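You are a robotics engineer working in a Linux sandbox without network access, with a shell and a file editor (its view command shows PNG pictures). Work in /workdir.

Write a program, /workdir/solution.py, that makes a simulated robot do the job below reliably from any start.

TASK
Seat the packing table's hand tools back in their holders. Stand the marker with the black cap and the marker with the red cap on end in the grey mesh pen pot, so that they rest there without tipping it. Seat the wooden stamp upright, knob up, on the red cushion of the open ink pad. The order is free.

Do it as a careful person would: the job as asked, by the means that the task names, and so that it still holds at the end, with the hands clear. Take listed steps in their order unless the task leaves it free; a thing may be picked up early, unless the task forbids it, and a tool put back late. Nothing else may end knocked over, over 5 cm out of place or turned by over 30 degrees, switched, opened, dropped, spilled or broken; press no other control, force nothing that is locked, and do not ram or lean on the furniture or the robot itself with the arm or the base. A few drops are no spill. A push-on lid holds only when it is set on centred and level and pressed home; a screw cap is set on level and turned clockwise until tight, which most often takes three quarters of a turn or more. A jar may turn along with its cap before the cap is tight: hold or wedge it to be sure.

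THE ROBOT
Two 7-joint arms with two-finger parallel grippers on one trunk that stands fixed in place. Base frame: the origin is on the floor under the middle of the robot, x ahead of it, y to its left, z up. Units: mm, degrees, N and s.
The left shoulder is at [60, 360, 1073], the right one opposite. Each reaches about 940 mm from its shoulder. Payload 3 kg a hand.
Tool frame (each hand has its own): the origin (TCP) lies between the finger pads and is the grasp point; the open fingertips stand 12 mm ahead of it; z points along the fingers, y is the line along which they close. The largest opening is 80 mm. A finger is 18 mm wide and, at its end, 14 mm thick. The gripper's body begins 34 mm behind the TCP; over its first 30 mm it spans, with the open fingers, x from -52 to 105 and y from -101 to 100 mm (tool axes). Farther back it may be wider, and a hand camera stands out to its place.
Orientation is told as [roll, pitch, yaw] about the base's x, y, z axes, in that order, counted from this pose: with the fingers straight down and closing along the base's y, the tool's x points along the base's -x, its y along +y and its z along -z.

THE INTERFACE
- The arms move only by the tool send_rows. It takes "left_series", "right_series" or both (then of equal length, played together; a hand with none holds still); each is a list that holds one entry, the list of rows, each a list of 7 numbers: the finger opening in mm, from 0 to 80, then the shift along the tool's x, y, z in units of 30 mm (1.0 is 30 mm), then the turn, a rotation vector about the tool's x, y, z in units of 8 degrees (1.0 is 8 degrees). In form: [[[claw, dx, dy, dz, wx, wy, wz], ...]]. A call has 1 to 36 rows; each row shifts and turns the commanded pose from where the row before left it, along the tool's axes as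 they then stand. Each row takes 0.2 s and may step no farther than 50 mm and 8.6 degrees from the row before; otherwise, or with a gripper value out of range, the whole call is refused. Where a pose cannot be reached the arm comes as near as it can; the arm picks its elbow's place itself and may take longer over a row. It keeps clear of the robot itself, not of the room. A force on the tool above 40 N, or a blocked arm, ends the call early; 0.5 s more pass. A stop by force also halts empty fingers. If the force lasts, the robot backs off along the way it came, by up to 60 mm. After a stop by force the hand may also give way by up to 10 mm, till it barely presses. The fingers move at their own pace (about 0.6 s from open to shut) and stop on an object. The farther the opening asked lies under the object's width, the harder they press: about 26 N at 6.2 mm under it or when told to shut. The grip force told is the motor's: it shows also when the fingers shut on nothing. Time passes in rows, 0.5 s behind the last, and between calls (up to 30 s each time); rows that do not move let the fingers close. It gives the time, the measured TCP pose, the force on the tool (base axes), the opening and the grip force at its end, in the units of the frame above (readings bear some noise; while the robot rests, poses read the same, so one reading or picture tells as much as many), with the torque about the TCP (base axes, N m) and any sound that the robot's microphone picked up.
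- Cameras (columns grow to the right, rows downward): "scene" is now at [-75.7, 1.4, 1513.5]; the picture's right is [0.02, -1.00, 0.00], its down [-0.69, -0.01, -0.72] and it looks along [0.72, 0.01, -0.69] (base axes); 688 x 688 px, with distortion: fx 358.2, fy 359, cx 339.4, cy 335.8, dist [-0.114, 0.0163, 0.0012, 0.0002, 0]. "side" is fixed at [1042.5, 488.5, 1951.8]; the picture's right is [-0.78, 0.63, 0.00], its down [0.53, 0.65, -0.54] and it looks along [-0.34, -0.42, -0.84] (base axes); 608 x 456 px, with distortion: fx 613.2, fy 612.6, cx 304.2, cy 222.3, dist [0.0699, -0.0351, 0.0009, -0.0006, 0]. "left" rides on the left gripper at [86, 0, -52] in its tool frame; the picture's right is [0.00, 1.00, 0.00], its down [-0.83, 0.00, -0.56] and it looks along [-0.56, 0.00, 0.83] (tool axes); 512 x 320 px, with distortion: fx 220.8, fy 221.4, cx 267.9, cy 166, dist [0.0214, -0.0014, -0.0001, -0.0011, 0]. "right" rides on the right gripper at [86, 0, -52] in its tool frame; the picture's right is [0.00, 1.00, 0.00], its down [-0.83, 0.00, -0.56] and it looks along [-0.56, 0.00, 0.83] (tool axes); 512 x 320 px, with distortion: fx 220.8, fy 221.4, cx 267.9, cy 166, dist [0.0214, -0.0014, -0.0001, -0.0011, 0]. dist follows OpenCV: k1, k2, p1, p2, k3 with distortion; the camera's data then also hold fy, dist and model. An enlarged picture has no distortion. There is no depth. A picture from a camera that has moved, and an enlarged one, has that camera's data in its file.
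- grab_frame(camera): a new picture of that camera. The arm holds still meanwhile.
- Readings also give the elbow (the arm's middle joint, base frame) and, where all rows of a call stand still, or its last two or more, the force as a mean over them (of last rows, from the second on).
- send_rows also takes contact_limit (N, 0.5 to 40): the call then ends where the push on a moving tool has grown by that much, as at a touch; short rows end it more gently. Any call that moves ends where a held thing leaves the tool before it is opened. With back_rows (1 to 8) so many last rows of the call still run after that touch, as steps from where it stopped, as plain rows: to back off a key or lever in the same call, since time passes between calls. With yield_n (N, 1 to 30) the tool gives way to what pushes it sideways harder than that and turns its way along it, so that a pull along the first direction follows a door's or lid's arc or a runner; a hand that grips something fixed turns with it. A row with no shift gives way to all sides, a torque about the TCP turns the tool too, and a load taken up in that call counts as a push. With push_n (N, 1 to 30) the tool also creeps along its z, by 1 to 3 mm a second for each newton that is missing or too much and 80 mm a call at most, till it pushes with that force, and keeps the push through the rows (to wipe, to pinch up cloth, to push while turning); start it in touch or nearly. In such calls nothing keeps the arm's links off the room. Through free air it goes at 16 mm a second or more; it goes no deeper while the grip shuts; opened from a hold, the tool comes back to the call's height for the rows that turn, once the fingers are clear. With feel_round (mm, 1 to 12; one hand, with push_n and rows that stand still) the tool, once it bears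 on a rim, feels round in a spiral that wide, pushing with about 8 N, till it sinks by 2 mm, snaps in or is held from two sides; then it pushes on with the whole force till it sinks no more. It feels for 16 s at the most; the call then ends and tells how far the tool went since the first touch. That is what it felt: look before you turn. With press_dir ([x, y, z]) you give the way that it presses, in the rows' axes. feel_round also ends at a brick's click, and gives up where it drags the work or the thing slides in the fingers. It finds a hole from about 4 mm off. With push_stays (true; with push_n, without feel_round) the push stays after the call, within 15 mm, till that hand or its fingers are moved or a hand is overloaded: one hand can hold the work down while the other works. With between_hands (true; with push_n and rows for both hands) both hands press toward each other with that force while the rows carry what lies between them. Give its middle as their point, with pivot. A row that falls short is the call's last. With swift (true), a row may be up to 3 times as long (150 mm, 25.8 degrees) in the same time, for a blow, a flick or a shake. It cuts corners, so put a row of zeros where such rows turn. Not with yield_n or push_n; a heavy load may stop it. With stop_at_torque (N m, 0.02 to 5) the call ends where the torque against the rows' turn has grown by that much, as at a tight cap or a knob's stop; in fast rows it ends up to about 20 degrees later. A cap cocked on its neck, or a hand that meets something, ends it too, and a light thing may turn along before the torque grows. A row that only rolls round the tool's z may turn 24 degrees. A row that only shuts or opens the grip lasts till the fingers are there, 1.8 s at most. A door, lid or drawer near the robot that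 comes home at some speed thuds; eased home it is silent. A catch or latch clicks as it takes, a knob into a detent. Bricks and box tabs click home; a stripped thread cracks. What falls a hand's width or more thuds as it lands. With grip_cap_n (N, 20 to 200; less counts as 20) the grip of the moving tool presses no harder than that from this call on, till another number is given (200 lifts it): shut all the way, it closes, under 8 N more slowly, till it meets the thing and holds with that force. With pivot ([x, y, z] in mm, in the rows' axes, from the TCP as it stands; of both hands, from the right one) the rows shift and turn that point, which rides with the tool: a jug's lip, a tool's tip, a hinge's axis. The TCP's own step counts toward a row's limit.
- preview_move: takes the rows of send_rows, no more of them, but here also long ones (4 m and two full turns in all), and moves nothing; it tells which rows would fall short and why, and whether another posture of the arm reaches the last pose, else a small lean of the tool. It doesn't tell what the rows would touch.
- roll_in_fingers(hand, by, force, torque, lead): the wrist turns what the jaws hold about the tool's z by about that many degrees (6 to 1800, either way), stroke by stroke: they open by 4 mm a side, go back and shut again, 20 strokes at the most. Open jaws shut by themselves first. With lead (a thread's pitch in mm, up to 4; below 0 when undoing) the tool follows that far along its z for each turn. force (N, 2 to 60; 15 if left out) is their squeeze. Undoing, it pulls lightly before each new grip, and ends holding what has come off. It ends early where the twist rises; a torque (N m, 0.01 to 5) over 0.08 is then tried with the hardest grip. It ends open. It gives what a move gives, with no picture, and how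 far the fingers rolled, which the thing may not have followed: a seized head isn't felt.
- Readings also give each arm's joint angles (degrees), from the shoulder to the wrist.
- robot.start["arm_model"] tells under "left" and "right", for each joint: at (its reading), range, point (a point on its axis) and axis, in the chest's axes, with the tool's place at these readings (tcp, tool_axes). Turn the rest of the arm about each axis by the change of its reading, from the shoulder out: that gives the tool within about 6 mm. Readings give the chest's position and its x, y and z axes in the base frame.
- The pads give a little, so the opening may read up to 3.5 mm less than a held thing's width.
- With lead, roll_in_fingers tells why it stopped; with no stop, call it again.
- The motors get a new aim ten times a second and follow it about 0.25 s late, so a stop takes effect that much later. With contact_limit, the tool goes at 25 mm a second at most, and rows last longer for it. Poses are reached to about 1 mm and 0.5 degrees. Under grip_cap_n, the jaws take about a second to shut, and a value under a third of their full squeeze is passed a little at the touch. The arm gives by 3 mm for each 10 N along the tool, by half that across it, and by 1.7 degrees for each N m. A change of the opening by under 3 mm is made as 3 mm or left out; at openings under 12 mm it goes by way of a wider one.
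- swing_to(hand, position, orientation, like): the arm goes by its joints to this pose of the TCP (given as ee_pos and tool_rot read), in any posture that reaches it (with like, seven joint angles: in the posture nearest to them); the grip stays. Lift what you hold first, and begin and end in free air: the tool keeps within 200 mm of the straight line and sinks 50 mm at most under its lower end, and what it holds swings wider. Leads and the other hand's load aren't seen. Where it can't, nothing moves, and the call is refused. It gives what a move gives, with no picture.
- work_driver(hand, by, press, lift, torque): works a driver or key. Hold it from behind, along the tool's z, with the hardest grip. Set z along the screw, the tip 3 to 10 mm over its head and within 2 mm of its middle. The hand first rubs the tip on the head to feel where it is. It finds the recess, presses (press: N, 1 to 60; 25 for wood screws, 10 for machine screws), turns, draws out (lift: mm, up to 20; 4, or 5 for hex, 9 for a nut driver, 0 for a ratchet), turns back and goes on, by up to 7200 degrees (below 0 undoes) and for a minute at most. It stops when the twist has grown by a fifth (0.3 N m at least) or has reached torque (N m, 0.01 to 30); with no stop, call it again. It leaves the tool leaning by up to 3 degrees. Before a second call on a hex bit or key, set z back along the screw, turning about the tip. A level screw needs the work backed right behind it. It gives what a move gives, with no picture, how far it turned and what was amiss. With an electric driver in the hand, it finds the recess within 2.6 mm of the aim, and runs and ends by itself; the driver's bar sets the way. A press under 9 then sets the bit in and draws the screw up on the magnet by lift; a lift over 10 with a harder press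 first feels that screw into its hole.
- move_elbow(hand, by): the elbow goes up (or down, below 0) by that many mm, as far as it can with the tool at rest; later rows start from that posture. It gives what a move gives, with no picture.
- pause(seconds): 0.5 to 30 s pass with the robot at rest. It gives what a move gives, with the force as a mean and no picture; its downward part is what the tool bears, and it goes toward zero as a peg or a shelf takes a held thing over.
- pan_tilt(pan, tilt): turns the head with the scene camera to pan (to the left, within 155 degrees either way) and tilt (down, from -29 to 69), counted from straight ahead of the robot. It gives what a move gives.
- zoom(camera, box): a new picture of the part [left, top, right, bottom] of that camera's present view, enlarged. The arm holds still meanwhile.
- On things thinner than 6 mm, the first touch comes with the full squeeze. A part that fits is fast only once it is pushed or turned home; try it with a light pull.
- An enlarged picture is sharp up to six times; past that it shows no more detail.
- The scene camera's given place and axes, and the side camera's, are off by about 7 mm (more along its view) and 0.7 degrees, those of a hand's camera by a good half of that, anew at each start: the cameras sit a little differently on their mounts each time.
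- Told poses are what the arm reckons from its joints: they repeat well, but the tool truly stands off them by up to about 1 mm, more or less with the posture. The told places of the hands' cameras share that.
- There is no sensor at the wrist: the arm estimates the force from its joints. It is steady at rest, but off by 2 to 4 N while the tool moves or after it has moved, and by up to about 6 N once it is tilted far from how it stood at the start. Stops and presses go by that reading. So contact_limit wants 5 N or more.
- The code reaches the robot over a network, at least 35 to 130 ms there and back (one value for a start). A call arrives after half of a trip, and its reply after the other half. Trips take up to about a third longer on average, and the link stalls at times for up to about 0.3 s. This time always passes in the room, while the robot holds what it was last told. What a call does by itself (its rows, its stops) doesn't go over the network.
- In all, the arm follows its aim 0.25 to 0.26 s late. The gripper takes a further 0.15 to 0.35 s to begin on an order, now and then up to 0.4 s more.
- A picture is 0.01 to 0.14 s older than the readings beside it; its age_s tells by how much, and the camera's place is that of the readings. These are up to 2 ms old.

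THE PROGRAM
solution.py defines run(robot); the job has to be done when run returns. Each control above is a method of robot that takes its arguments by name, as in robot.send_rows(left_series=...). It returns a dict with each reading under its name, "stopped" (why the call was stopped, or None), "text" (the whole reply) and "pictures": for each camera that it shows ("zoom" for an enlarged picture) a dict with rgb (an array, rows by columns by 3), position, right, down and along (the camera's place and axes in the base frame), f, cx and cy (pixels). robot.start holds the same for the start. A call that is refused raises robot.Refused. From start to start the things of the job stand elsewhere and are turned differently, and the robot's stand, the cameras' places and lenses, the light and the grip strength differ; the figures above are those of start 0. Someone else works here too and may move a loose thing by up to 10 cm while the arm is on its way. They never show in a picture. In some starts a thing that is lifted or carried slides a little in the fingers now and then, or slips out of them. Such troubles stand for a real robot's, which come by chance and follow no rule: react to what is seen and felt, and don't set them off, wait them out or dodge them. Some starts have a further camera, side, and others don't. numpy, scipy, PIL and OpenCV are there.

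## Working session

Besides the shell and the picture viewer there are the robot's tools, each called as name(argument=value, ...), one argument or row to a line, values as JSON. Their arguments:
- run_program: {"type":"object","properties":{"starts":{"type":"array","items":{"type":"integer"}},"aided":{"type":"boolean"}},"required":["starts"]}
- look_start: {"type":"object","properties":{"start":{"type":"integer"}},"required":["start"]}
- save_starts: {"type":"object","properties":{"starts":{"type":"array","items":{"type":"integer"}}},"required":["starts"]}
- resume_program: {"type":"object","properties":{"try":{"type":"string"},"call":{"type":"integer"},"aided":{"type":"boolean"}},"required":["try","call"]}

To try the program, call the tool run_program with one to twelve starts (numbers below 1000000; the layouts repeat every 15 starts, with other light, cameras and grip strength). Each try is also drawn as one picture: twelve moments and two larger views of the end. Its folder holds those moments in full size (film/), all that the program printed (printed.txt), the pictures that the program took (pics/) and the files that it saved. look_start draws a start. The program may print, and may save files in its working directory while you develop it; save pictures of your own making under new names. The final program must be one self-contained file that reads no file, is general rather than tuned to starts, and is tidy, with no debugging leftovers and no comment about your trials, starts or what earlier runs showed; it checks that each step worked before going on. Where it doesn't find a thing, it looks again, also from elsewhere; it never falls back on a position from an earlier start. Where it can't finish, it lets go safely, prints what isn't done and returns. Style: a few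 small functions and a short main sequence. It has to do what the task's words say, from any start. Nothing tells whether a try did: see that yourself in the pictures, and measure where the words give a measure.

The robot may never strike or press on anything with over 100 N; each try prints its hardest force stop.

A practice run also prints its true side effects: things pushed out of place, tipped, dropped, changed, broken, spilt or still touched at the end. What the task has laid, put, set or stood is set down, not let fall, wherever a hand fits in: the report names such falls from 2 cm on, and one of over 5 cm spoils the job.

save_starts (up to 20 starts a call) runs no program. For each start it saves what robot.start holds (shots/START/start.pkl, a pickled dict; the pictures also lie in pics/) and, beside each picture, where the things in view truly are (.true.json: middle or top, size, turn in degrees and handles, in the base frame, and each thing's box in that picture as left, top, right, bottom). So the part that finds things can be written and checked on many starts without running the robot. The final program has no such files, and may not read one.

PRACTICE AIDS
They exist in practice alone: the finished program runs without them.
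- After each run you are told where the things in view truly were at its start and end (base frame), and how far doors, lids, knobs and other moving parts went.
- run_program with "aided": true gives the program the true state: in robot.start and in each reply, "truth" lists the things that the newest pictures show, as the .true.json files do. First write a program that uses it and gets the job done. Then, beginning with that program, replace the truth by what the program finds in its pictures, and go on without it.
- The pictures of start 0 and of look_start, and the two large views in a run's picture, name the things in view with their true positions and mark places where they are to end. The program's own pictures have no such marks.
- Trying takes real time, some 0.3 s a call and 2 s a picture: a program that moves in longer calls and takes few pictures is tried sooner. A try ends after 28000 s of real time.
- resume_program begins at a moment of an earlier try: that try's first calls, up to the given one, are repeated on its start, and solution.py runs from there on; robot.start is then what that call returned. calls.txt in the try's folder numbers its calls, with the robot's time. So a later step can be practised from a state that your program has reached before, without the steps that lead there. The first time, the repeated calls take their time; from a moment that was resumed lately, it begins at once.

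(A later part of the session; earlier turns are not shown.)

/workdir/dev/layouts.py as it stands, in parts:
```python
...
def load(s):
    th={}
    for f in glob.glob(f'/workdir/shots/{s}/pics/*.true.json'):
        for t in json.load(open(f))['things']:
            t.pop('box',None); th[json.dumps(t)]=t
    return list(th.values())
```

```bash
cd /workdir && cat src/c_plan.py && cat src/d_steps.py
```

```text
# ---------------------------------------------------------------- planning

def parts(name):
    """A thing's shape as a list of (points in its own frame, radius round them)."""
    if name in MARKERS:
        return [(grid([0], [0], np.linspace(a, b, 4)), MARKER_RADIUS + 1) for a, b in ((-60, -20), (-20, 20), (20, 60))]
    if name == "stamp":
        return [(grid([-BLOCK[0], 0, BLOCK[0]], [-BLOCK[1], BLOCK[1]], [0, BLOCK_TOP]), 0),
                (grid([0], [0], [BLOCK_TOP + 10, KNOB]), KNOB_RADIUS)]
    if name == "pot":
        return [(grid([0], [0], [POT_RIM - POT_RADIUS]), POT_RADIUS)]
    if name == "pad":
        return [(grid([-55, 55], [-36, 108], [16]), 0)]
    return [(grid([0, CARTON[0]], [-CARTON[1] / 2, CARTON[1] / 2], [CARTON[2]]), 0),
            (grid([40, 400], [0, 1200], [70]), 0)]      # the crockery beside the carton


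def clearance(points, world):
    """The least distance from each set of points to the things, each taken as solid down to the table."""
    least = np.full(points.shape[:-2], 60.0)
    for name, pose in world.items():
        for corners, radius in parts(name):
            corners = apply(pose, corners)
            middle, size, angle = cv2.minAreaRect(corners[:, :2].astype(np.float32))
            beside = np.maximum(abs((points[..., :2] - middle) @ turn(z=angle)[:2, :2]) - np.divide(size, 2), 0)
            beside = np.hypot(beside[..., 0], beside[..., 1]) - radius
            above = points[..., 2] - corners[:, 2].max() - radius
            least = np.minimum(least, np.maximum(beside, 2 * above).min(-1))
    return least


def hand_points(opening):
    """Points on the outside of the hand, its camera and every place where its wrist may be."""
    spread = opening / 2 + 14
    return np.vstack([grid([-9, 9], [-spread, -spread + 14, spread - 14, spread], [12, 0]),
                      grid([-12, 12], [-spread - 12, spread + 12], [-20]),
                      grid([-52, -24, 4, 32], np.linspace(-101, 101, 9), [-34]),
                      grid([-52, 32], np.linspace(-101, 101, 9), [-64, -100]),
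                      grid([55, 80, 105], [-18, 18], [-34, -64]),
                      ring(85, -110, 16), ring(88, -145, 16), ring(132, -163, 20), ring(150, -207, 24)])


def body_points(name):
    return np.vstack([(points[:, None] + ring(radius, 0, 6 if radius else 1)).reshape(-1, 3) for points, radius in parts(name)])


def opening(name):
    return 38.0 if name in MARKERS else 52.0


def strain(hand, tools):
    """How hard the poses are for the arm: stretch, wrist twist and tilt; infinite out of reach."""
    coords = to_coords(hand, tools)
    along = tools[..., :3, 2]
    back = shoulder(hand) - (tools[..., :3, 3] - 207 * along)
    depth = (back * along).sum(-1)
    stretch = np.hypot(np.linalg.norm(back - depth[..., None] * along, axis=-1) - 88, depth)
    twist = abs(coords[..., 5] - heading(tools[..., :3, 3] - shoulder(hand)) + 45 * SIDE[hand])
    tilt = np.linalg.norm(coords[..., 3:5], axis=-1)
    cost = np.maximum(stretch - 660, 0) / 25 + np.maximum(twist - 130, 0) / 20 + (tilt / 45) ** 4 / 2
    return np.where((stretch < 712) & (tilt < 62), cost, np.inf)


def effort(hand, name, tools, others):
    """The cost of having the open hand at each of these poses; infinite where it would touch something."""
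    cost = strain(hand, tools)
    fit = np.isfinite(cost)
    room = clearance(apply(tools[fit], hand_points(opening(name))), others)
    cost[fit] += np.where(room > 4, 25 / np.maximum(room, 4), np.inf)
    return cost


def grips(name, pose):
    """Tool poses for taking the thing: from all round if it stands, else tilted along it."""
    if slant(pose) < 30:
        toward, tilt = grid(range(0, 360, 15), (0, 15, 30, 42)).T
        knob = apply(pose, [[0, 0, KNOB if name == "stamp" else 50 * np.sign(pose[2, 2])]])[0]
        return shift(*knob) @ turn(z=toward) @ turn(y=-tilt) @ FINGERS_DOWN
    if name == "stamp":
        spot, end, tilt = grid([KNOB], [1], (0, 35, 40, 45)).T
    else:
        spot, end, tilt = np.vstack([grid([49], (1, -1), (0, 20, 35, 40, 45)), grid((0, 25, -25, -49), (1, -1), (0, 20))]).T
    x, y, z = apply(pose, stack(0, 0, spot * end)).T
    tips = 12 * np.cos(np.radians(tilt)) + 9 * np.sin(np.radians(tilt))
    toward = heading(-end[:, None] * pose[:3, 2])
    return shift(x, y, np.maximum(z, TABLE + tips + 1)) @ turn(z=toward) @ turn(y=-tilt) @ turn(z=180) @ FINGERS_DOWN


def seats(name, world):
    """The poses in which the thing sits in its holder, and the cost of each."""
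    if name == "stamp":
        askew, flip = grid((0, -8, 8), (0, 180)).T
        return world["pad"] @ shift(z=CUSHION_TOP) @ turn(z=askew + flip), abs(askew) / 16
    mates = {k: v for k, v in world.items() if k in MARKERS and k != name and in_holder(k, world)}
    slot, lean, spin, flip = grid(range(0, 360, 30), (0, 10), range(0, 360, 15), (0, 180)).T
    poses = (shift(*world["pot"][:3, 3]) @ turn(z=slot) @ shift(16, 0, POT_FLOOR) @ turn(y=-lean)
             @ shift(z=MARKER_HALF) @ turn(z=spin) @ turn(flip))
    if not mates:
        return poses, lean / 5 + 1 - np.cos(np.radians(slot))      # the far side first: it leaves room for the second
    room = clearance(apply(poses, body_points(name)), mates)
    return poses, lean / 5 + 8 / np.maximum(room + 4, 1)


def spots(name, world, others):
    """Free places on the table where the thing can be put down between two moves, and the cost of each."""
    x, y, spin = grid(world["carton"][0, 3] - np.arange(70, 220, 35), range(-240, 241, 40), range(0, 360, 30)).T
    pose = world[name]
    rest = shift(z=TABLE) if name == "stamp" else shift(z=TABLE + MARKER_RADIUS - pose[2, 3]) @ shift(-pose[0, 3], -pose[1, 3]) @ pose
    poses = shift(x, y) @ turn(z=spin) @ rest
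    room = clearance(apply(poses, body_points(name)), others)
    free = room > 20
    return poses[free], 30 / room[free] + abs(x[free] - x.mean()) / 100


def transfers(name, pose, targets, target_costs, others, hands, picks=None):
    """All ways to take the thing from its pose to a target in one grip, as (cost, hand, pick, place), best first."""
    found = []
    picks = grips(name, pose) if picks is None else picks
    for hand in hands:
        for pick, pick_cost in zip(picks, effort(hand, name, picks, others)):
            if np.isfinite(pick_cost):
                places = targets @ np.linalg.inv(pose) @ pick
                swing = abs(to_coords(hand, places)[:, 5] - to_coords(hand, pick)[5])
                costs = pick_cost + target_costs + effort(hand, name, places, others) + swing / 360
                found += [(costs[i], hand, pick, places[i]) for i in np.flatnonzero(np.isfinite(costs))]
    return sorted(found, key=lambda option: option[0])


def carry_way(hand, name, start, held, place, others):
    """Up from the start, across just high enough to clear everything, to a stop short of the place."""
    start, place = to_coords(hand, start), to_coords(hand, place)
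    short = place + [place[4] * 0.7, -place[3] * 0.7, 0, -place[3] * 0.6, -place[4] * 0.6, 0]   # from here the hand's camera sees the place
    points = np.vstack([hand_points(opening(name)), apply(held, body_points(name))])
    path = to_pose(np.vstack([np.linspace(start, short, 30), np.linspace(short, place, 8)]))
    for z in max(start[2], place[2]) + np.arange(30, 300, 10):
        path[:, 2, 3] = z
        swept = apply(path, points)
        if swept[..., 2].min() > TABLE + 10 and clearance(swept, others).min() > 25:
            break
    return [at_height(start, z), at_height(short, z), at_height(place, z), place]


def first_reachable(arms, name, pose, options, others):
    """The best of these transfers that the arm can follow from where it stands."""
    tried = []
    for option in options:
        _, hand, pick, place = option
        if any(h == hand and abs(p - pick)[:3, :3].max() + abs(q - place)[:3, :3].max() < 0.2 for h, p, q in tried):
            continue
        tried.append((hand, pick, place))
        start = to_coords(hand, pick)
        way = carry_way(hand, name, pick, np.linalg.inv(pick) @ pose, place, others)
        if arms[hand].reaches([at_height(start, TRAVEL), start, *way]):
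            return option
        if len(tried) == 25:
            break
    return None


def without(world, name):
    return {k: v for k, v in world.items() if k != name}


def plan(arms, name, world):
    """The next transfer for this thing and whether it ends in the holder; None where there is none."""
    pose, others, goals = world[name], without(world, name), seats(name, world)
    direct = transfers(name, pose, *goals, others, SIDE)
    option = first_reachable(arms, name, pose, [o for o in direct if o[0] < 8], others)
    if option:
        return option, True
    relays, onward = [], {}
    for cost, hand, pick, place in transfers(name, pose, *spots(name, world, others), others, SIDE):
        spot = place @ np.linalg.inv(pick) @ pose
        key = tuple(np.round(spot[:3].ravel(), 1))
        if key not in onward and len(onward) < 60:
            onward[key] = min([o[0] for o in transfers(name, spot, *goals, others, SIDE)[:1]], default=np.inf)
        if np.isfinite(onward.get(key, np.inf)):
            relays.append((cost + onward[key], hand, pick, place))
    option = first_reachable(arms, name, pose, sorted(relays, key=lambda o: o[0]), others)
    return (option, False) if option else None


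# ---------------------------------------------------------------- handling

def in_holder(name, world):
    if name not in world or HOLDER[name] not in world:
        return False
    pose = np.linalg.inv(world[HOLDER[name]]) @ world[name]
    if name == "stamp":
        corners = apply(pose, grid([-BLOCK[0], BLOCK[0]], [-BLOCK[1], BLOCK[1]], [0]))
        return slant(pose) < 8 and (abs(corners[:, :2]) < np.add(CUSHION, 1)).all()
    return slant(pose) < 40 and np.hypot(*pose[:2, 3]) < POT_RADIUS - MARKER_RADIUS and pose[2, 3] < POT_RIM


def take(arm, name, world, pick):
    """Look at the thing from close above, grip it and return its pose in the tool's frame."""
    start = to_coords(arm.hand, pick)
    arm.claw = opening(name)
    arm.move(at_height(start, TRAVEL), at_height(start, start[2] + 110))
    for height in (35, 0):
        seen = look(arm, name, world[name], "pick")
        if np.linalg.norm(seen[:3, 3] - world[name][:3, 3]) > 20:
            raise Trouble(f"the {name} has been moved")
        pick, world[name] = seen @ np.linalg.inv(world[name]) @ pick, seen
        start = to_coords(arm.hand, pick)
        if arm.feel(at_height(start, start[2] + height)) and arm.coords[2] > start[2] + height + 4:
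            raise Trouble(f"the hand met something on its way down to the {name}")
    held = np.linalg.inv(arm.pose) @ world[name]
    arm.grip(0)
    if arm.width < 10:
        raise Trouble(f"the fingers missed the {name}")
    return held


def put(arm, name, world, held, place, final):
    """Carry the thing over, look at it and its holder again, set it down and let go."""
    others = without(world, name)
    way = carry_way(arm.hand, name, arm.pose, held, place, others)
    arm.move(way[0])
    held = np.linalg.inv(arm.pose) @ look(arm, name, arm.pose @ held, "held")
    arm.move(way[1])
    held = np.linalg.inv(arm.pose) @ look(arm, name, arm.pose @ held, "held")
    if final:
        holder = HOLDER[name]
        others[holder] = world[holder] = look(arm, holder, world[holder], "holder")
        targets, costs = seats(name, world)
    else:
        targets, costs = spots(name, world, others)
    places = targets @ np.linalg.inv(held)
    costs = costs + effort(arm.hand, name, places, others) + abs(to_coords(arm.hand, places) - way[3]) @ [.02, .02, 0, .1, .1, .1]
    if not np.isfinite(costs.min()):
        LOG("NO SEAT")
        targets, costs = spots(name, world, others)
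        places = targets @ np.linalg.inv(held)
        costs = costs + effort(arm.hand, name, places, others) + abs(to_coords(arm.hand, places) - way[3]) @ [.002, .002, 0, .01, .01, .01]
        way = carry_way(arm.hand, name, arm.pose, held, places[np.argmin(costs)], others)
        arm.move(*way[:3])
    way = carry_way(arm.hand, name, arm.pose, held, places[np.argmin(costs)], others)
    way[2][2] = arm.coords[2]
    arm.move(way[2])
    look(arm, name, arm.pose @ held, "held")
    if final:
        look(arm, HOLDER[name], world[HOLDER[name]], "holder2")
    end = at_height(way[3], way[3][2] - 6)
    arm.feel(end)
    world[name] = arm.pose @ held
    look(arm, name, arm.pose @ held, "down")
    arm.grip(opening(name))


def run(robot):
    arms = {hand: Arm(robot, hand) for hand in SIDE}
    robot.pan_tilt(pan=-5, tilt=43)
    world = {}
    for _ in range(12):
        for arm in arms.values():
            if not world or arm.claw != 80:
                arm.rise()
                arm.claw = 80
                arm.grip(80)
                arm.park()
        world = survey(robot, arms, world)
        todo = [name for name in list(HOLDER)[::-1] if name in world and not in_holder(name, world)]
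        LOG("todo", todo)
        step = next(((name, *p) for name in todo if (p := plan(arms, name, world))), None)
        if not step:
            break
        name, (cost, hand, pick, place), final = step
        LOG("STEP", name, hand, final, round(cost, 1), np.round(to_coords(hand, pick)), np.round(to_coords(hand, place)))
        try:
            put(arms[hand], name, world, take(arms[hand], name, world, pick), place, final)
        except Trouble as trouble:
            print("TROUBLE", trouble, arms[hand].state["text"].split("\n")[0], arms[hand].state.get("sound"), np.round(arms[hand].coords))
    print("RESULT todo", todo)
```

```bash
cd /workdir && for f in dev/lib.py dev/pics.py dev/t5.py dev/t6.py dev/t4.py dev/t2.py dev/layouts.py; do echo "=== $f"; cat $f; done
```

```text
=== dev/lib.py
import sys,time; sys.path.insert(0,'/workdir/dev')
from pics import *
import os
os.environ['OMP_NUM_THREADS']='1'
exec(open('/workdir/src/a_head.py').read()); exec(open('/workdir/src/b_see.py').read())
np.set_printoptions(suppress=True,linewidth=200,precision=1)
def pic(r):
    p=dict(r['picture']); p['rgb']=rgb(r)
    for k in ('position','right','down','along'): p[k]=np.array(p[k],float)
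    return p
def truths(name,truth):
    key={"pot":"pen pot","pad":"ink pad","stamp":"inspection stamp"}.get(name,"marker pen")
    return [t for t in truth if t["name"]==key and ("top" if name in("pad","pot") else "centre") in t]
def tposes(name,truth):
    out=[]
    for t in truths(name,truth):
        if name=='pad': out.append(shift(*t["top"][:2],TABLE)@turn(z=t["yaw"]))
        elif name=='pot': out.append(shift(*t["top"][:2],TABLE))
        elif name=='stamp':
            if t['tilt']>50: out+=[shift(*t['centre'])@turn(z=t['yaw']+a)@turn(90)@shift(z=-38.5) for a in (0,180)]
            else: out.append(shift(*t['centre'])@turn(z=t['yaw'])@shift(z=-38.5))
        else: out+=[shift(*t['centre'])@turn(z=t['yaw'])@turn(y=90-u*t['tilt']) for u in ((1,-1) if t['tilt']>1 else (1,))]
    return out
def draw(p,name,pose,im=None,col=(0,255,0)):
    im=p['rgb'].copy() if im is None else im
    M=PROBES[name]; P=apply(pose,M[:,:3]); n=M[:,3:6]@pose[:3,:3].T
    f=(unit(p['position']-P)*n).sum(1); ok=(f>=M[:,9])&(f<=M[:,10])
    for u,v in project(p,P[ok]):
        if abs(u)<5000 and abs(v)<5000: cv2.circle(im,(int(round(u*4)),int(round(v*4))),4,col,-1,cv2.LINE_AA,2)
    return im
def crop(p,im,point,mm):
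    u,v=project(p,np.array(point)); r=int(mm*p['f']/np.linalg.norm(point-p['position']))
    return cv2.getRectSubPix(im,(2*r,2*r),(float(u),float(v)))
CAL=pickle.load(open('/workdir/dev/cal.pkl','rb'))
def cpic(r):
    p=pic(r)
    if (r['run'],r['camera']) in CAL: p['position']=p['position']-r['tool'][:3,:3]@CAL[r['run'],r['camera']]
    return p
=== dev/pics.py
import cv2,numpy as np,pickle,sys,glob
def recs(pat):
    for f in sorted(glob.glob(f'/workdir/runs/{pat}/record.pkl')):
        for i,r in enumerate(pickle.load(open(f,'rb'))):
            r['run']=f.split('/')[-2]; r['i']=i
            yield r
def rgb(r): return cv2.imdecode(r['picture']['rgb'],1)
def sheet(ims,cols=3,w=512,h=320,out='/workdir/dev/a.png'):
    o=[]
    for im,label in ims:
        s=min(w/im.shape[1],h/im.shape[0]); im=cv2.resize(np.ascontiguousarray(im[...,::-1]),None,fx=s,fy=s,interpolation=cv2.INTER_AREA if s<1 else cv2.INTER_LINEAR)
        c=np.zeros((h,w,3),np.uint8); c[:im.shape[0],:im.shape[1]]=im[:h,:w]
        cv2.putText(c,label,(5,15),0,.45,(0,255,255),1); o.append(c)
    while len(o)%cols: o.append(o[0]*0)
    cv2.imwrite(out,np.vstack([np.hstack(o[i:i+cols]) for i in range(0,len(o),cols)]))
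if __name__=='__main__':
    sel=[r for r in recs('00[67]*') if r['label']=='head' and r['i']==0]
    print(len(sel),[ (rgb(r).shape, round(r['picture']['f'])) for r in sel])
    sheet([(rgb(r)[180:520],r['run']) for r in sel],2,688,340)
=== dev/t5.py
from lib import *
from multiprocessing import Pool
S=[];cnt={}
for r in recs(sys.argv[1]):
    if r['label']=='head':
        cnt[r['run']]=cnt.get(r['run'],0)+1
        if cnt[r['run']] in eval(sys.argv[2]): S.append(r)
def one(r):
    p=pic(r); world={}; im=p['rgb'].copy(); txt=f"{r['run']} {r['i']}"
    for n in ('carton','pad','pot','stamp','red marker','black marker'):
        t=time.time(); C=likely(p,n,on_table(n,world))
        pose,s=fit(p,n,C,(14,14,0,0,0,{'carton':2,'pot':0}.get(n,20))); t=time.time()-t
        far=C[np.linalg.norm(C[:,:2,3]-pose[:2,3],axis=1)>80]
        s2=fit(p,n,far,(14,14,0,0,0,20))[1] if len(far) else 0
        world[n]=pose; draw(p,n,pose,im)
        G=tposes(n,r['truth']); e=min((pose[:3,3]-g[:3,3] for g in G),key=np.linalg.norm) if G else pose[:3,3]
        txt+=f" | {n[:3]} {s:.2f}/{s2:.2f} {np.round(e[:2]).astype(int)}"+(f" sl{slant(pose):.0f}" if n=='stamp' else '')
    return txt+f' t={t:.1f}',im
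with Pool(2) as P: out=P.map(one,S)
for o in out: print(o[0])
sheet([(o[1][180:520],o[0][:14]) for o in out[:8]],2,688,340)
=== dev/t6.py
from lib import *
import re
def bend(hand,tools):
    along=tools[...,:3,2]; back=shoulder(hand)-(tools[...,:3,3]-207*along)
    inward=unit(back-dot(back,along)[...,None]*along); reach=88*inward-back; st=np.linalg.norm(reach,axis=-1)
    fold=np.arccos(np.clip((st**2+47624)/(785.6*st),-1,1))+.21; ahead=unit(reach); up=unit([0,0,1]-ahead*ahead[...,2:])
    return np.degrees(np.arcsin(dot(ahead*np.cos(fold)-up*np.sin(fold),inward))),st
rows=set()
for f in glob.glob('../runs/00[67]*/printed.txt'):
    for l in open(f):
        m=re.match(r'(feel|move) (left|right) \[(.*?)\] \[(.*?)\].*\[(.*?)\] ',l)
        if m:
            c,e=[np.array(m[k].split(),float) for k in (3,4)]; j=eval(m[5]); b,st=bend(m[2],to_pose(c))
            if b>0 or st>670 or (abs(e).max()>5 and 'force' not in l): rows.add((round(float(b)),round(float(st)),m[2],tuple(int(v) for v in c),round(abs(e).max()),'touch' if 'force' in l else '',round(j[4]),round(j[5]),round(j[6])))
last=None
for r in sorted(rows):
    if last!=(r[0],r[1]//10): print(*r)
    last=(r[0],r[1]//10)
=== dev/t4.py
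from lib import *
from multiprocessing import Pool
kind=sys.argv[1]; SP=eval(sys.argv[2])
S=[r for r in recs(sys.argv[3] if len(sys.argv)>3 else '00[67]*') if r['label']=='held' and kind in r['name']]
def one(r):
    rng=np.random.default_rng(r['i']); p=cpic(r); n=r['name']; T=r['tool']
    G=sorted(tposes(n,r['truth']),key=lambda g:np.linalg.norm(g[:3,3]-T[:3,3]))
    if not G: return
    if n=='stamp' and truths(n,r['truth'])[0]['tilt']>2: return
    G=[g for g in G if np.linalg.norm(g[:3,3]-G[0][:3,3])<1]
    if n!='stamp': G=[g@turn(a) for g in G for a in (0,180)]
    g=max(G,key=lambda g:match(p,slopes(p,4),PROBES[n],g[None])[0])
    h=np.linalg.inv(T)@g; loc=np.linalg.inv(h)[:3,3]
    if np.linalg.norm(loc[:2])>15: return
    if n!='stamp' and abs(h[2,2])<.4: return
    about=T@shift(*apply(h,[[0,0,loc[2]]])[0])@turn(y=np.degrees(np.arctan2(h[0,2],h[2,2])))
    guess=about@shift(*rng.uniform(-1,1,3)*[1.5,1,3])@turn(y=rng.choice([-1,1])*float(sys.argv[4]))@np.linalg.inv(about)@g
    pose,s=fit(p,n,guess,SP,about,pull=float(sys.argv[5]))
    foot=[[0,0,0 if n=='stamp' else -67*np.sign(loc[2])]]
    e=(apply(pose,foot)-apply(g,foot))[0]@T[:3,:3]; ang=np.degrees(np.arccos(min(1,pose[:3,2]@g[:3,2])))
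    return f"{r['run'][4:]} {r['i']:3d} {n[:5]} {r['camera'][0]} s={s:.2f} foot={e} a={ang:.1f} loc={loc} pitch={np.degrees(np.arctan2(h[0,2],h[2,2])):.0f}",draw(p,n,pose),s,np.linalg.norm(e),ang
with Pool(2) as P: out=[o for o in P.map(one,S) if o]
out.sort(key=lambda o:-o[3])
for o in out[:int(os.environ.get('N',12))]: print(o[0])
print(len(out),'foot',np.percentile([o[3] for o in out],[50,75,90,100]),'ang',np.percentile([o[4] for o in out],[50,75,90,100]),'s',np.percentile([o[2]*100 for o in out],[0,10,50]))
sheet([(o[1],o[0][:56]) for o in out[:9]])
=== dev/t2.py
from lib import *
from multiprocessing import Pool
label,kind=sys.argv[1:3]
R=[r for r in recs(sys.argv[3] if len(sys.argv)>3 else '00[67]*') if r['label'] in label.split(',') and kind in r['name']]
# thin repeats
seen=set(); S=[]
for r in R:
    k=(r['run'],r['name'],r['label'],tuple(np.round(r['tool'][:3,3]/8)))
    if k not in seen: seen.add(k); S.append(r)
def one(r):
    rng=np.random.default_rng(r['i']); p=cpic(r); n=r['name']
    G=tposes(n,r['truth'])
    if not G: return None
    G=sorted(G,key=lambda g:np.linalg.norm(g[:3,3]-r['tool'][:3,3]))
    G=[g for g in G if np.linalg.norm(g[:3,3]-G[0][:3,3])<1 or n=='stamp']
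    res=[]
    for g in G:
        if r['label'] in('held','down'):
            T=r['tool']; guess=T@shift(*rng.uniform(-1,1,3)*[5,0,5])@turn(y=rng.uniform(-10,10))@np.linalg.inv(T)@g
            pose,s=fit(p,n,guess,(14,6,14,6,30,6),T); s0=0
        else:
            guess=shift(*rng.uniform(-10,10,2))@g
            sp=(20,20,6,0,0,0 if n=='pot' else 12)
            pose,s=fit(p,n,guess,sp)
            a=rng.uniform(0,6.3); s0=fit(p,n,shift(55*np.cos(a),55*np.sin(a))@g,sp)[1]
        res.append((s,s0,pose,g))
    s,s0,pose,g=max(res,key=lambda a:a[0])
    e=(pose[:3,3]-g[:3,3]); et=e@r['tool'][:3,:3]
    ang=np.degrees(np.arccos(min(1,pose[:3,2]@g[:3,2]))); yaw=heading((np.linalg.inv(g)@pose)[:3,0]) if 'marker' not in n else 0
    return f"{r['run'][4:]} {r['i']:3d} {r['label']:7s} {n[:5]} {r['camera'][0]} d={np.linalg.norm(g[:3,3]-p['position']):3.0f} s={s:.2f} false={s0:.2f} e={e} tool={et} a={ang:.1f} yaw={yaw:.0f}",draw(p,n,pose),s,np.linalg.norm(e),ang,et,s0
with Pool(2) as P: out=[o for o in P.map(one,S) if o]
for o in out: print(o[0])
out.sort(key=lambda o:o[2]-o[3]/40-o[4]/40)
sheet([(o[1],o[0][:50]) for o in out[:12]])
E=np.array([o[5] for o in out]); print('median',np.median(E,0),'std',E.std(0),'angle',np.percentile([o[4] for o in out],[50,90,100]),'min s',np.round(np.percentile([o[2]*100 for o in out],[0,10,50])),'max false',np.round(np.percentile([o[6]*100 for o in out],[50,90,100])))
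=== dev/layouts.py
import json,glob,numpy as np
def load(s):
    th={}
    for f in glob.glob(f'/workdir/shots/{s}/pics/*.true.json'):
        for t in json.load(open(f))['things']:
            t.pop('box',None); th[json.dumps(t)]=t
    return list(th.values())
```

View /workdir/start0/pics/000_scene.png

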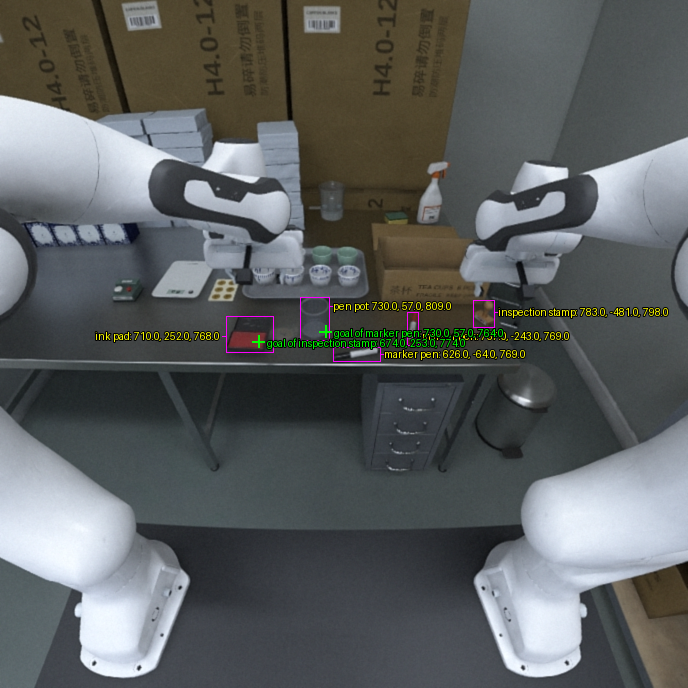

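```bash
cd /workdir/dev && python -c "
from layouts import *
for s in range(15):
    print(s)
    for t in load(s): print('   ',t)
" | head -80; ls ../runs; ls ../runs/007_start1; cat ../shots/0/pics/000_scene.json; cat cal.py
```

```text
0
    {'name': 'marker pen', 'centre': [626.0, -64.0, 769.0], 'size': [135.0, 20.0, 18.0], 'yaw': 105.0, 'tilt': 0, 'foot_top_z': [760.0, 778.0]}
    {'name': 'pen pot', 'top': [730.0, 57.0, 764.0], 'size': [55.0, 55.0], 'yaw': -12.0}
    {'name': 'marker pen', 'centre': [737.0, -243.0, 769.0], 'size': [135.0, 20.0, 18.0], 'yaw': -15.0, 'tilt': 0, 'foot_top_z': [760.0, 778.0]}
    {'name': 'inspection stamp', 'centre': [783.0, -481.0, 798.0], 'size': [58.0, 32.0, 77.0], 'yaw': -147.0, 'tilt': 0, 'foot_top_z': [760.0, 837.0]}
    {'name': 'ink pad', 'top': [674.0, 253.0, 774.0], 'size': [96.0, 58.0], 'yaw': -92.0}
    {'name': 'pen pot', 'centre': [730.0, 57.0, 809.0], 'size': [80.0, 80.0, 98.0], 'yaw': -12.0, 'tilt': 0, 'foot_top_z': [760.0, 858.0]}
    {'name': 'ink pad', 'centre': [710.0, 252.0, 768.0], 'size': [110.0, 144.0, 16.0], 'yaw': -92.0, 'tilt': 0, 'foot_top_z': [760.0, 776.0]}
1
    {'name': 'marker pen', 'centre': [754.0, 178.0, 769.0], 'size': [135.0, 20.0, 18.0], 'yaw': -169.0, 'tilt': 0, 'foot_top_z': [760.0, 778.0]}
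    {'name': 'pen pot', 'top': [853.0, 55.0, 764.0], 'size': [55.0, 55.0], 'yaw': -2.0}
    {'name': 'marker pen', 'centre': [718.0, -151.0, 769.0], 'size': [135.0, 20.0, 18.0], 'yaw': 153.0, 'tilt': 0, 'foot_top_z': [760.0, 778.0]}
    {'name': 'inspection stamp', 'centre': [838.0, -307.0, 798.0], 'size': [58.0, 32.0, 77.0], 'yaw': -95.0, 'tilt': 0, 'foot_top_z': [760.0, 837.0]}
    {'name': 'ink pad', 'top': [694.0, 279.0, 774.0], 'size': [96.0, 58.0], 'yaw': -81.0}
    {'name': 'ink pad', 'centre': [730.0, 285.0, 768.0], 'size': [110.0, 144.0, 16.0], 'yaw': -81.0, 'tilt': 0, 'foot_top_z': [760.0, 776.0]}
    {'name': 'pen pot', 'centre': [853.0, 55.0, 809.0], 'size': [80.0, 80.0, 98.0], 'yaw': -2.0, 'tilt': 0, 'foot_top_z': [760.0, 858.0]}
2
    {'name': 'marker pen', 'centre': [647.0, 75.0, 769.0], 'size': [135.0, 20.0, 18.0], 'yaw': -54.0, 'tilt': 0, 'foot_top_z': [760.0, 778.0]}
    {'name': 'pen pot', 'top': [783.0, 53.0, 764.0], 'size': [55.0, 55.0], 'yaw': 173.0}
    {'name': 'marker pen', 'centre': [707.0, -261.0, 769.0], 'size': [135.0, 20.0, 18.0], 'yaw': 146.0, 'tilt': 0, 'foot_top_z': [760.0, 778.0]}
    {'name': 'inspection stamp', 'centre': [649.0, -441.0, 798.0], 'size': [58.0, 32.0, 77.0], 'yaw': 33.0, 'tilt': 0, 'foot_top_z': [760.0, 837.0]}
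    {'name': 'ink pad', 'top': [688.0, 280.0, 774.0], 'size': [96.0, 58.0], 'yaw': 96.0}
    {'name': 'ink pad', 'centre': [652.0, 276.0, 768.0], 'size': [110.0, 144.0, 16.0], 'yaw': 96.0, 'tilt': 0, 'foot_top_z': [760.0, 776.0]}
    {'name': 'pen pot', 'centre': [783.0, 53.0, 809.0], 'size': [80.0, 80.0, 98.0], 'yaw': 173.0, 'tilt': 0, 'foot_top_z': [760.0, 858.0]}
    {'name': 'blue and white tea cup', 'centre': [958.0, 98.0, 794.0], 'size': [75.0, 73.0, 60.0], 'yaw': -52.0, 'tilt': 0, 'foot_top_z': [764.0, 824.0]}
    {'name': 'blue and white tea cup', 'centre': [966.0, 192.0, 794.0], 'size': [75.0, 73.0, 60.0], 'yaw': 51.0, 'tilt': 0, 'foot_top_z': [764.0, 824.0]}
    {'name': 'blue and white tea cup', 'centre': [956.0, 1.0, 794.0], 'size': [75.0, 73.0, 60.0], 'yaw': 3.0, 'tilt': 0, 'foot_top_z': [764.0, 824.0]}
    {'name': 'blue and white tea cup', 'centre': [968.0, 293.0, 794.0], 'size': [75.0, 73.0, 60.0], 'yaw': 25.0, 'tilt': 0, 'foot_top_z': [764.0, 824.0]}
    {'name': 'gold label sticker', 'centre': [895.0, 415.0, 760.0], 'size': [30.0, 30.0, 0.0], 'yaw': -90.0, 'tilt': 0, 'foot_top_z': [760.0, 761.0]}
3
    {'name': 'marker pen', 'centre': [654.0, 78.0, 769.0], 'size': [135.0, 20.0, 18.0], 'yaw': 18.0, 'tilt': 0, 'foot_top_z': [760.0, 778.0]}
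    {'name': 'pen pot', 'top': [667.0, -18.0, 764.0], 'size': [55.0, 55.0], 'yaw': 82.0}
    {'name': 'marker pen', 'centre': [615.0, -293.0, 769.0], 'size': [135.0, 20.0, 18.0], 'yaw': -98.0, 'tilt': 0, 'foot_top_z': [760.0, 778.0]}
    {'name': 'inspection stamp', 'centre': [802.0, -442.0, 798.0], 'size': [58.0, 32.0, 77.0], 'yaw': 165.0, 'tilt': 0, 'foot_top_z': [760.0, 837.0]}
    {'name': 'ink pad', 'top': [675.0, 225.0, 774.0], 'size': [96.0, 58.0], 'yaw': -38.0}
    {'name': 'ink pad', 'centre': [697.0, 254.0, 768.0], 'size': [110.0, 144.0, 16.0], 'yaw': -38.0, 'tilt': 0, 'foot_top_z': [760.0, 776.0]}
    {'name': 'pen pot', 'centre': [667.0, -18.0, 809.0], 'size': [80.0, 80.0, 98.0], 'yaw': 82.0, 'tilt': 0, 'foot_top_z': [760.0, 858.0]}
4
    {'name': 'marker pen', 'centre': [587.0, 105.0, 769.0], 'size': [135.0, 20.0, 18.0], 'yaw': -109.0, 'tilt': 0, 'foot_top_z': [760.0, 778.0]}
    {'name': 'pen pot', 'top': [746.0, -188.0, 764.0], 'size': [55.0, 55.0], 'yaw': 160.0}
    {'name': 'marker pen', 'centre': [602.0, -156.0, 769.0], 'size': [135.0, 20.0, 18.0], 'yaw': 2.0, 'tilt': 0, 'foot_top_z': [760.0, 778.0]}
    {'name': 'inspection stamp', 'centre': [573.0, -353.0, 798.0], 'size': [58.0, 32.0, 77.0], 'yaw': -71.0, 'tilt': 0, 'foot_top_z': [760.0, 837.0]}
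    {'name': 'ink pad', 'top': [707.0, 267.0, 774.0], 'size': [96.0, 58.0], 'yaw': 85.0}
    {'name': 'pen pot', 'centre': [746.0, -188.0, 809.0], 'size': [80.0, 80.0, 98.0], 'yaw': 160.0, 'tilt': 0, 'foot_top_z': [760.0, 858.0]}
    {'name': 'ink pad', 'centre': [671.0, 270.0, 768.0], 'size': [110.0, 144.0, 16.0], 'yaw': 85.0, 'tilt': 0, 'foot_top_z': [760.0, 776.0]}
    {'name': 'blue and white tea cup', 'centre': [916.0, 143.0, 794.0], 'size': [75.0, 73.0, 60.0], 'yaw': 51.0, 'tilt': 0, 'foot_top_z': [764.0, 824.0]}
    {'name': 'blue and white tea cup', 'centre': [918.0, 243.0, 794.0], 'size': [75.0, 73.0, 60.0], 'yaw': 25.0, 'tilt': 0, 'foot_top_z': [764.0, 824.0]}
    {'name': 'gold label sticker', 'centre': [845.0, 365.0, 760.0], 'size': [30.0, 30.0, 0.0], 'yaw': -90.0, 'tilt': 0, 'foot_top_z': [760.0, 761.0]}
    {'name': 'blue and white tea cup', 'centre': [908.0, 48.0, 794.0], 'size': [75.0, 73.0, 60.0], 'yaw': -52.0, 'tilt': 0, 'foot_top_z': [764.0, 824.0]}
    {'name': 'shipping box', 'centre': [925.0, -330.0, 825.0], 'size': [351.0, 221.0, 130.0], 'yaw': -90.0, 'tilt': 0, 'foot_top_z': [760.0, 890.0]}
    {'name': 'gold label sticker', 'centre': [845.0, 405.0, 760.0], 'size': [30.0, 30.0, 0.0], 'yaw': -90.0, 'tilt': 0, 'foot_top_z': [760.0, 761.0]}
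5
    {'name': 'marker pen', 'centre': [726.0, 147.0, 769.0], 'size': [135.0, 20.0, 18.0], 'yaw': 171.0, 'tilt': 0, 'foot_top_z': [760.0, 778.0]}
    {'name': 'pen pot', 'top': [665.0, -289.0, 764.0], 'size': [55.0, 55.0], 'yaw': 96.0}
    {'name': 'marker pen', 'centre': [691.0, -389.0, 769.0], 'size': [135.0, 20.0, 18.0], 'yaw': 176.0, 'tilt': 0, 'foot_top_z': [760.0, 778.0]}
    {'name': 'inspection stamp', 'centre': [595.0, -446.0, 798.0], 'size': [58.0, 32.0, 77.0], 'yaw': 17.0, 'tilt': 0, 'foot_top_z': [760.0, 837.0]}
    {'name': 'ink pad', 'top': [619.0, 246.0, 774.0], 'size': [96.0, 58.0], 'yaw': -25.0}
    {'name': 'pen pot', 'centre': [665.0, -289.0, 809.0], 'size': [80.0, 80.0, 98.0], 'yaw': 96.0, 'tilt': 0, 'foot_top_z': [760.0, 858.0]}
    {'name': 'ink pad', 'centre': [634.0, 279.0, 768.0], 'size': [110.0, 144.0, 16.0], 'yaw': -25.0, 'tilt': 0, 'foot_top_z': [760.0, 776.0]}
    {'name': 'blue and white tea cup', 'centre': [916.0, 143.0, 794.0], 'size': [75.0, 73.0, 60.0], 'yaw': 51.0, 'tilt': 0, 'foot_top_z': [764.0, 824.0]}
    {'name': 'blue and white tea cup', 'centre': [908.0, 48.0, 794.0], 'size': [75.0, 73.0, 60.0], 'yaw': -52.0, 'tilt': 0, 'foot_top_z': [764.0, 824.0]}
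    {'name': 'blue and white tea cup', 'centre': [918.0, 243.0, 794.0], 'size': [75.0, 73.0, 60.0], 'yaw': 25.0, 'tilt': 0, 'foot_top_z': [764.0, 824.0]}
    {'name': 'blue and white tea cup', 'centre': [906.0, -49.0, 794.0], 'size': [75.0, 73.0, 60.0], 'yaw': 3.0, 'tilt': 0, 'foot_top_z': [764.0, 824.0]}
6
    {'name': 'marker pen', 'centre': [744.0, 25.0, 769.0], 'size': [135.0, 20.0, 18.0], 'yaw': 41.0, 'tilt': 0, 'foot_top_z': [760.0, 778.0]}
    {'name': 'pen pot', 'top': [782.0, -235.0, 764.0], 'size': [55.0, 55.0], 'yaw': 20.0}
    {'name': 'marker pen', 'centre': [690.0, -83.0, 769.0], 'size': [135.0, 20.0, 18.0], 'yaw': 23.0, 'tilt': 0, 'foot_top_z': [760.0, 778.0]}
    {'name': 'inspection stamp', 'centre': [765.0, -525.0, 798.0], 'size': [58.0, 32.0, 77.0], 'yaw': -159.0, 'tilt': 0, 'foot_top_z': [760.0, 837.0]}
    {'name': 'ink pad', 'top': [654.0, 219.0, 774.0], 'size': [96.0, 58.0], 'yaw': -128.0}
    {'name': 'ink pad', 'centre': [682.0, 197.0, 768.0], 'size': [110.0, 144.0, 16.0], 'yaw': -128.0, 'tilt': 0, 'foot_top_z': [760.0, 776.0]}
    {'name': 'pen pot', 'centre': [782.0, -235.0, 809.0], 'size': [80.0, 80.0, 98.0], 'yaw': 20.0, 'tilt': 0, 'foot_top_z': [760.0, 858.0]}
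7
    {'name': 'marker pen', 'centre': [762.0, 40.0, 769.0], 'size': [135.0, 20.0, 18.0], 'yaw': -154.0, 'tilt': 0, 'foot_top_z': [760.0, 778.0]}
    {'name': 'pen pot', 'top': [794.0, -146.0, 764.0], 'size': [55.0, 55.0], 'yaw': -175.0}
    {'name': 'marker pen', 'centre': [650.0, -184.0, 769.0], 'size': [135.0, 20.0, 18.0], 'yaw': 30.0, 'tilt': 0, 'foot_top_z': [760.0, 778.0]}
    {'name': 'inspection stamp', 'centre': [648.0, -384.0, 798.0], 'size': [58.0, 32.0, 77.0], 'yaw': -132.0, 'tilt': 0, 'foot_top_z': [760.0, 837.0]}
    {'name': 'ink pad', 'top': [661.0, 279.0, 774.0], 'size': [96.0, 58.0], 'yaw': -123.0}
    {'name': 'ink pad', 'centre': [691.0, 259.0, 768.0], 'size': [110.0, 144.0, 16.0], 'yaw': -123.0, 'tilt': 0, 'foot_top_z': [760.0, 776.0]}
    {'name': 'pen pot', 'centre': [794.0, -146.0, 809.0], 'size': [80.0, 80.0, 98.0], 'yaw': -175.0, 'tilt': 0, 'foot_top_z': [760.0, 858.0]}
8
002_start0
003_start0
004_start0
005_start0
006_start0
007_start1
007_start2
007_start3
007_start4
007_start5
007_start6
007_start7
007_start8
008_start0
calls.txt
film
film.png
pics
printed.txt
record.pkl
solution.py
{"position": [-75.7, 1.4, 1513.5], "right": [0.0155, -0.9999, 0.0], "down": [-0.689, -0.0107, -0.7247], "along": [0.7246, 0.0113, -0.6891], "f": 358.2, "cx": 339.4, "cy": 335.8, "fy": 359.0, "dist": [-0.114, 0.0163, 0.0012, 0.0002, 0], "model": "radial", "age_s": 0.044}from lib import *
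cal={}
for r in recs('0*'):
    k=(r['run'],r['camera'])
    if r['label']=='park' and k not in cal:
        T=r['tool']; pose,s=fit(pic(r),'fingers',T,(16,16,16,0,0,0),T,2000); cal[k]=(np.linalg.inv(T)@pose)[:3,3]; print(k,round(s,2),cal[k])
print(np.mean(list(cal.values()),0))
pickle.dump(cal,open('cal.pkl','wb'))Exception ignored on flushing sys.stdout:
BrokenPipeError: [Errno 32] Broken pipe
```

```bash
cd /workdir/dev && python -c "
from layouts import *
for s in range(15):
    o=[]
    for t in load(s):
        n=t['name']
        if n=='marker pen' or n=='inspection stamp': o.append((n[:3],[round(v) for v in t['centre'][:2]],t['yaw']))
        elif n in('pen pot','ink pad') and 'top' in t: o.append((n,[round(v) for v in t['top'][:2]],t.get('yaw')))
    print(s,sorted(o))
"; python -c "
import pickle
d=pickle.load(open('/workdir/shots/3/start.pkl','rb'))
print(d.keys()); print({k:(v if k!='rgb' else v.shape) for k,v in d['pictures']['left'].items()}); print(d['arm_model']['left'])
"; grep -h park ../runs/007_start1/printed.txt | head -4
```

```text
0 [('ink pad', [674, 253], -92.0), ('ins', [783, -481], -147.0), ('mar', [626, -64], 105.0), ('mar', [737, -243], -15.0), ('pen pot', [730, 57], -12.0)]
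1 [('ink pad', [694, 279], -81.0), ('ins', [838, -307], -95.0), ('mar', [718, -151], 153.0), ('mar', [754, 178], -169.0), ('pen pot', [853, 55], -2.0)]
2 [('ink pad', [688, 280], 96.0), ('ins', [649, -441], 33.0), ('mar', [647, 75], -54.0), ('mar', [707, -261], 146.0), ('pen pot', [783, 53], 173.0)]
3 [('ink pad', [675, 225], -38.0), ('ins', [802, -442], 165.0), ('mar', [615, -293], -98.0), ('mar', [654, 78], 18.0), ('pen pot', [667, -18], 82.0)]
4 [('ink pad', [707, 267], 85.0), ('ins', [573, -353], -71.0), ('mar', [587, 105], -109.0), ('mar', [602, -156], 2.0), ('pen pot', [746, -188], 160.0)]
5 [('ink pad', [619, 246], -25.0), ('ins', [595, -446], 17.0), ('mar', [691, -389], 176.0), ('mar', [726, 147], 171.0), ('pen pot', [665, -289], 96.0)]
6 [('ink pad', [654, 219], -128.0), ('ins', [765, -525], -159.0), ('mar', [690, -83], 23.0), ('mar', [744, 25], 41.0), ('pen pot', [782, -235], 20.0)]
7 [('ink pad', [661, 279], -123.0), ('ins', [648, -384], -132.0), ('mar', [650, -184], 30.0), ('mar', [762, 40], -154.0), ('pen pot', [794, -146], -175.0)]
8 [('ink pad', [736, 255], -155.0), ('ins', [808, -443], 101.0), ('mar', [614, 71], 98.0), ('mar', [641, -168], -21.0), ('pen pot', [773, -31], 140.0)]
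9 [('ink pad', [687, 236], 75.0), ('ins', [765, -482], -117.0), ('mar', [671, -98], -65.0), ('mar', [685, -304], 119.0), ('pen pot', [627, 42], 6.0)]
10 [('ink pad', [703, 225], -34.0), ('ins', [619, -253], 64.0), ('mar', [735, -319], -91.0), ('mar', [752, 64], -19.0), ('pen pot', [786, -36], -98.0)]
11 [('ink pad', [665, 278], -166.0), ('ins', [760, -424], 133.0), ('mar', [662, 37], 158.0), ('mar', [713, -307], -75.0), ('pen pot', [682, -75], 147.0)]
12 [('ink pad', [728, 282], -27.0), ('ins', [704, -342], 75.0), ('mar', [652, 155], 44.0), ('mar', [662, -217], 178.0), ('pen pot', [785, 10], -74.0)]
13 [('ink pad', [767, 196], 2.0), ('ins', [793, -438], -18.0), ('mar', [679, 34], -125.0), ('mar', [690, -265], -1.0), ('pen pot', [796, -5], -20.0)]
14 [('ink pad', [747, 260], 5.0), ('ins', [715, -445], -76.0), ('mar', [745, -325], 28.0), ('mar', [792, 67], 18.0), ('pen pot', [855, -144], 174.0)]
dict_keys(['stopped', 'text', 'time_s', 'left_ee_pos', 'left_tool_rot', 'left_ft_force', 'left_ft_torque', 'left_gripper_width', 'left_finger_force', 'left_joint angles', 'left_elbow', 'right_ee_pos', 'right_tool_rot', 'right_ft_force', 'right_ft_torque', 'right_gripper_width', 'right_finger_force', 'right_joint angles', 'right_elbow', 'chest position', 'chest axes', 'head pan, tilt', 'pictures', 'arm_model'])
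{'position': array([ 420. ,  175.8, 1048.6]), 'right': array([-0.e+00,  1.e+00,  2.e-04]), 'down': array([ 8.278e-01, -1.000e-04,  5.610e-01]), 'along': array([ 5.610e-01,  2.000e-04, -8.278e-01]), 'f': 220.8, 'cx': 267.9, 'cy': 166.0, 'fy': 221.4, 'dist': array([ 0.0214, -0.0014, -0.0001, -0.0011,  0.    ]), 'model': 'radial', 'age_s': 0.041, 'rgb': (320, 512, 3)}
{'at': [16.37, -5.57, 6.0, 136.77, 0.77, 48.79, 21.84], 'range': [[-164.0, 164.0], [-99.0, 99.0], [-164.0, 164.0], [6.0, 174.0], [-164.0, 164.0], [-33.0, 179.0], [-209.0, 119.0]], 'point': [[60.0, 360.0, 0.0], [60.0, 360.0, 0.0], [30.6, 368.6, 314.5], [106.5, 337.4, 322.5], [424.6, 208.7, 131.4], [424.6, 208.7, 131.4], [506.3, 176.0, 24.4]], 'axis': [[0.0, 0.0, -1.0], [0.2819, 0.9595, 0.0], [0.0931, -0.0273, -0.9953], [0.3801, 0.9249, 0.0101], [-0.6982, 0.2797, 0.659], [0.3719, 0.9283, 0.0], [0.0003, -0.0001, 1.0]], 'slides': [False, False, False, False, False, False, False], 'tcp': [506.3, 176.0, -75.6], 'tool_axes': [[-1.0, -0.0001, 0.0003], [-0.0001, 1.0, 0.0001], [-0.0003, 0.0001, -1.0]]}
park left [-13.3, -35.0, -6.7, 144.9, 7.0, 63.9, -62.0] None
park right [-13.3, -35.1, -6.6, 145.1, 7.3, 63.6, -61.7] None
park right [-13.1, -35.2, -6.7, 145.2, 7.0, 63.6, -61.5] None
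park left [-13.1, -35.1, -6.6, 145.0, 6.9, 63.7, -61.5] None
```

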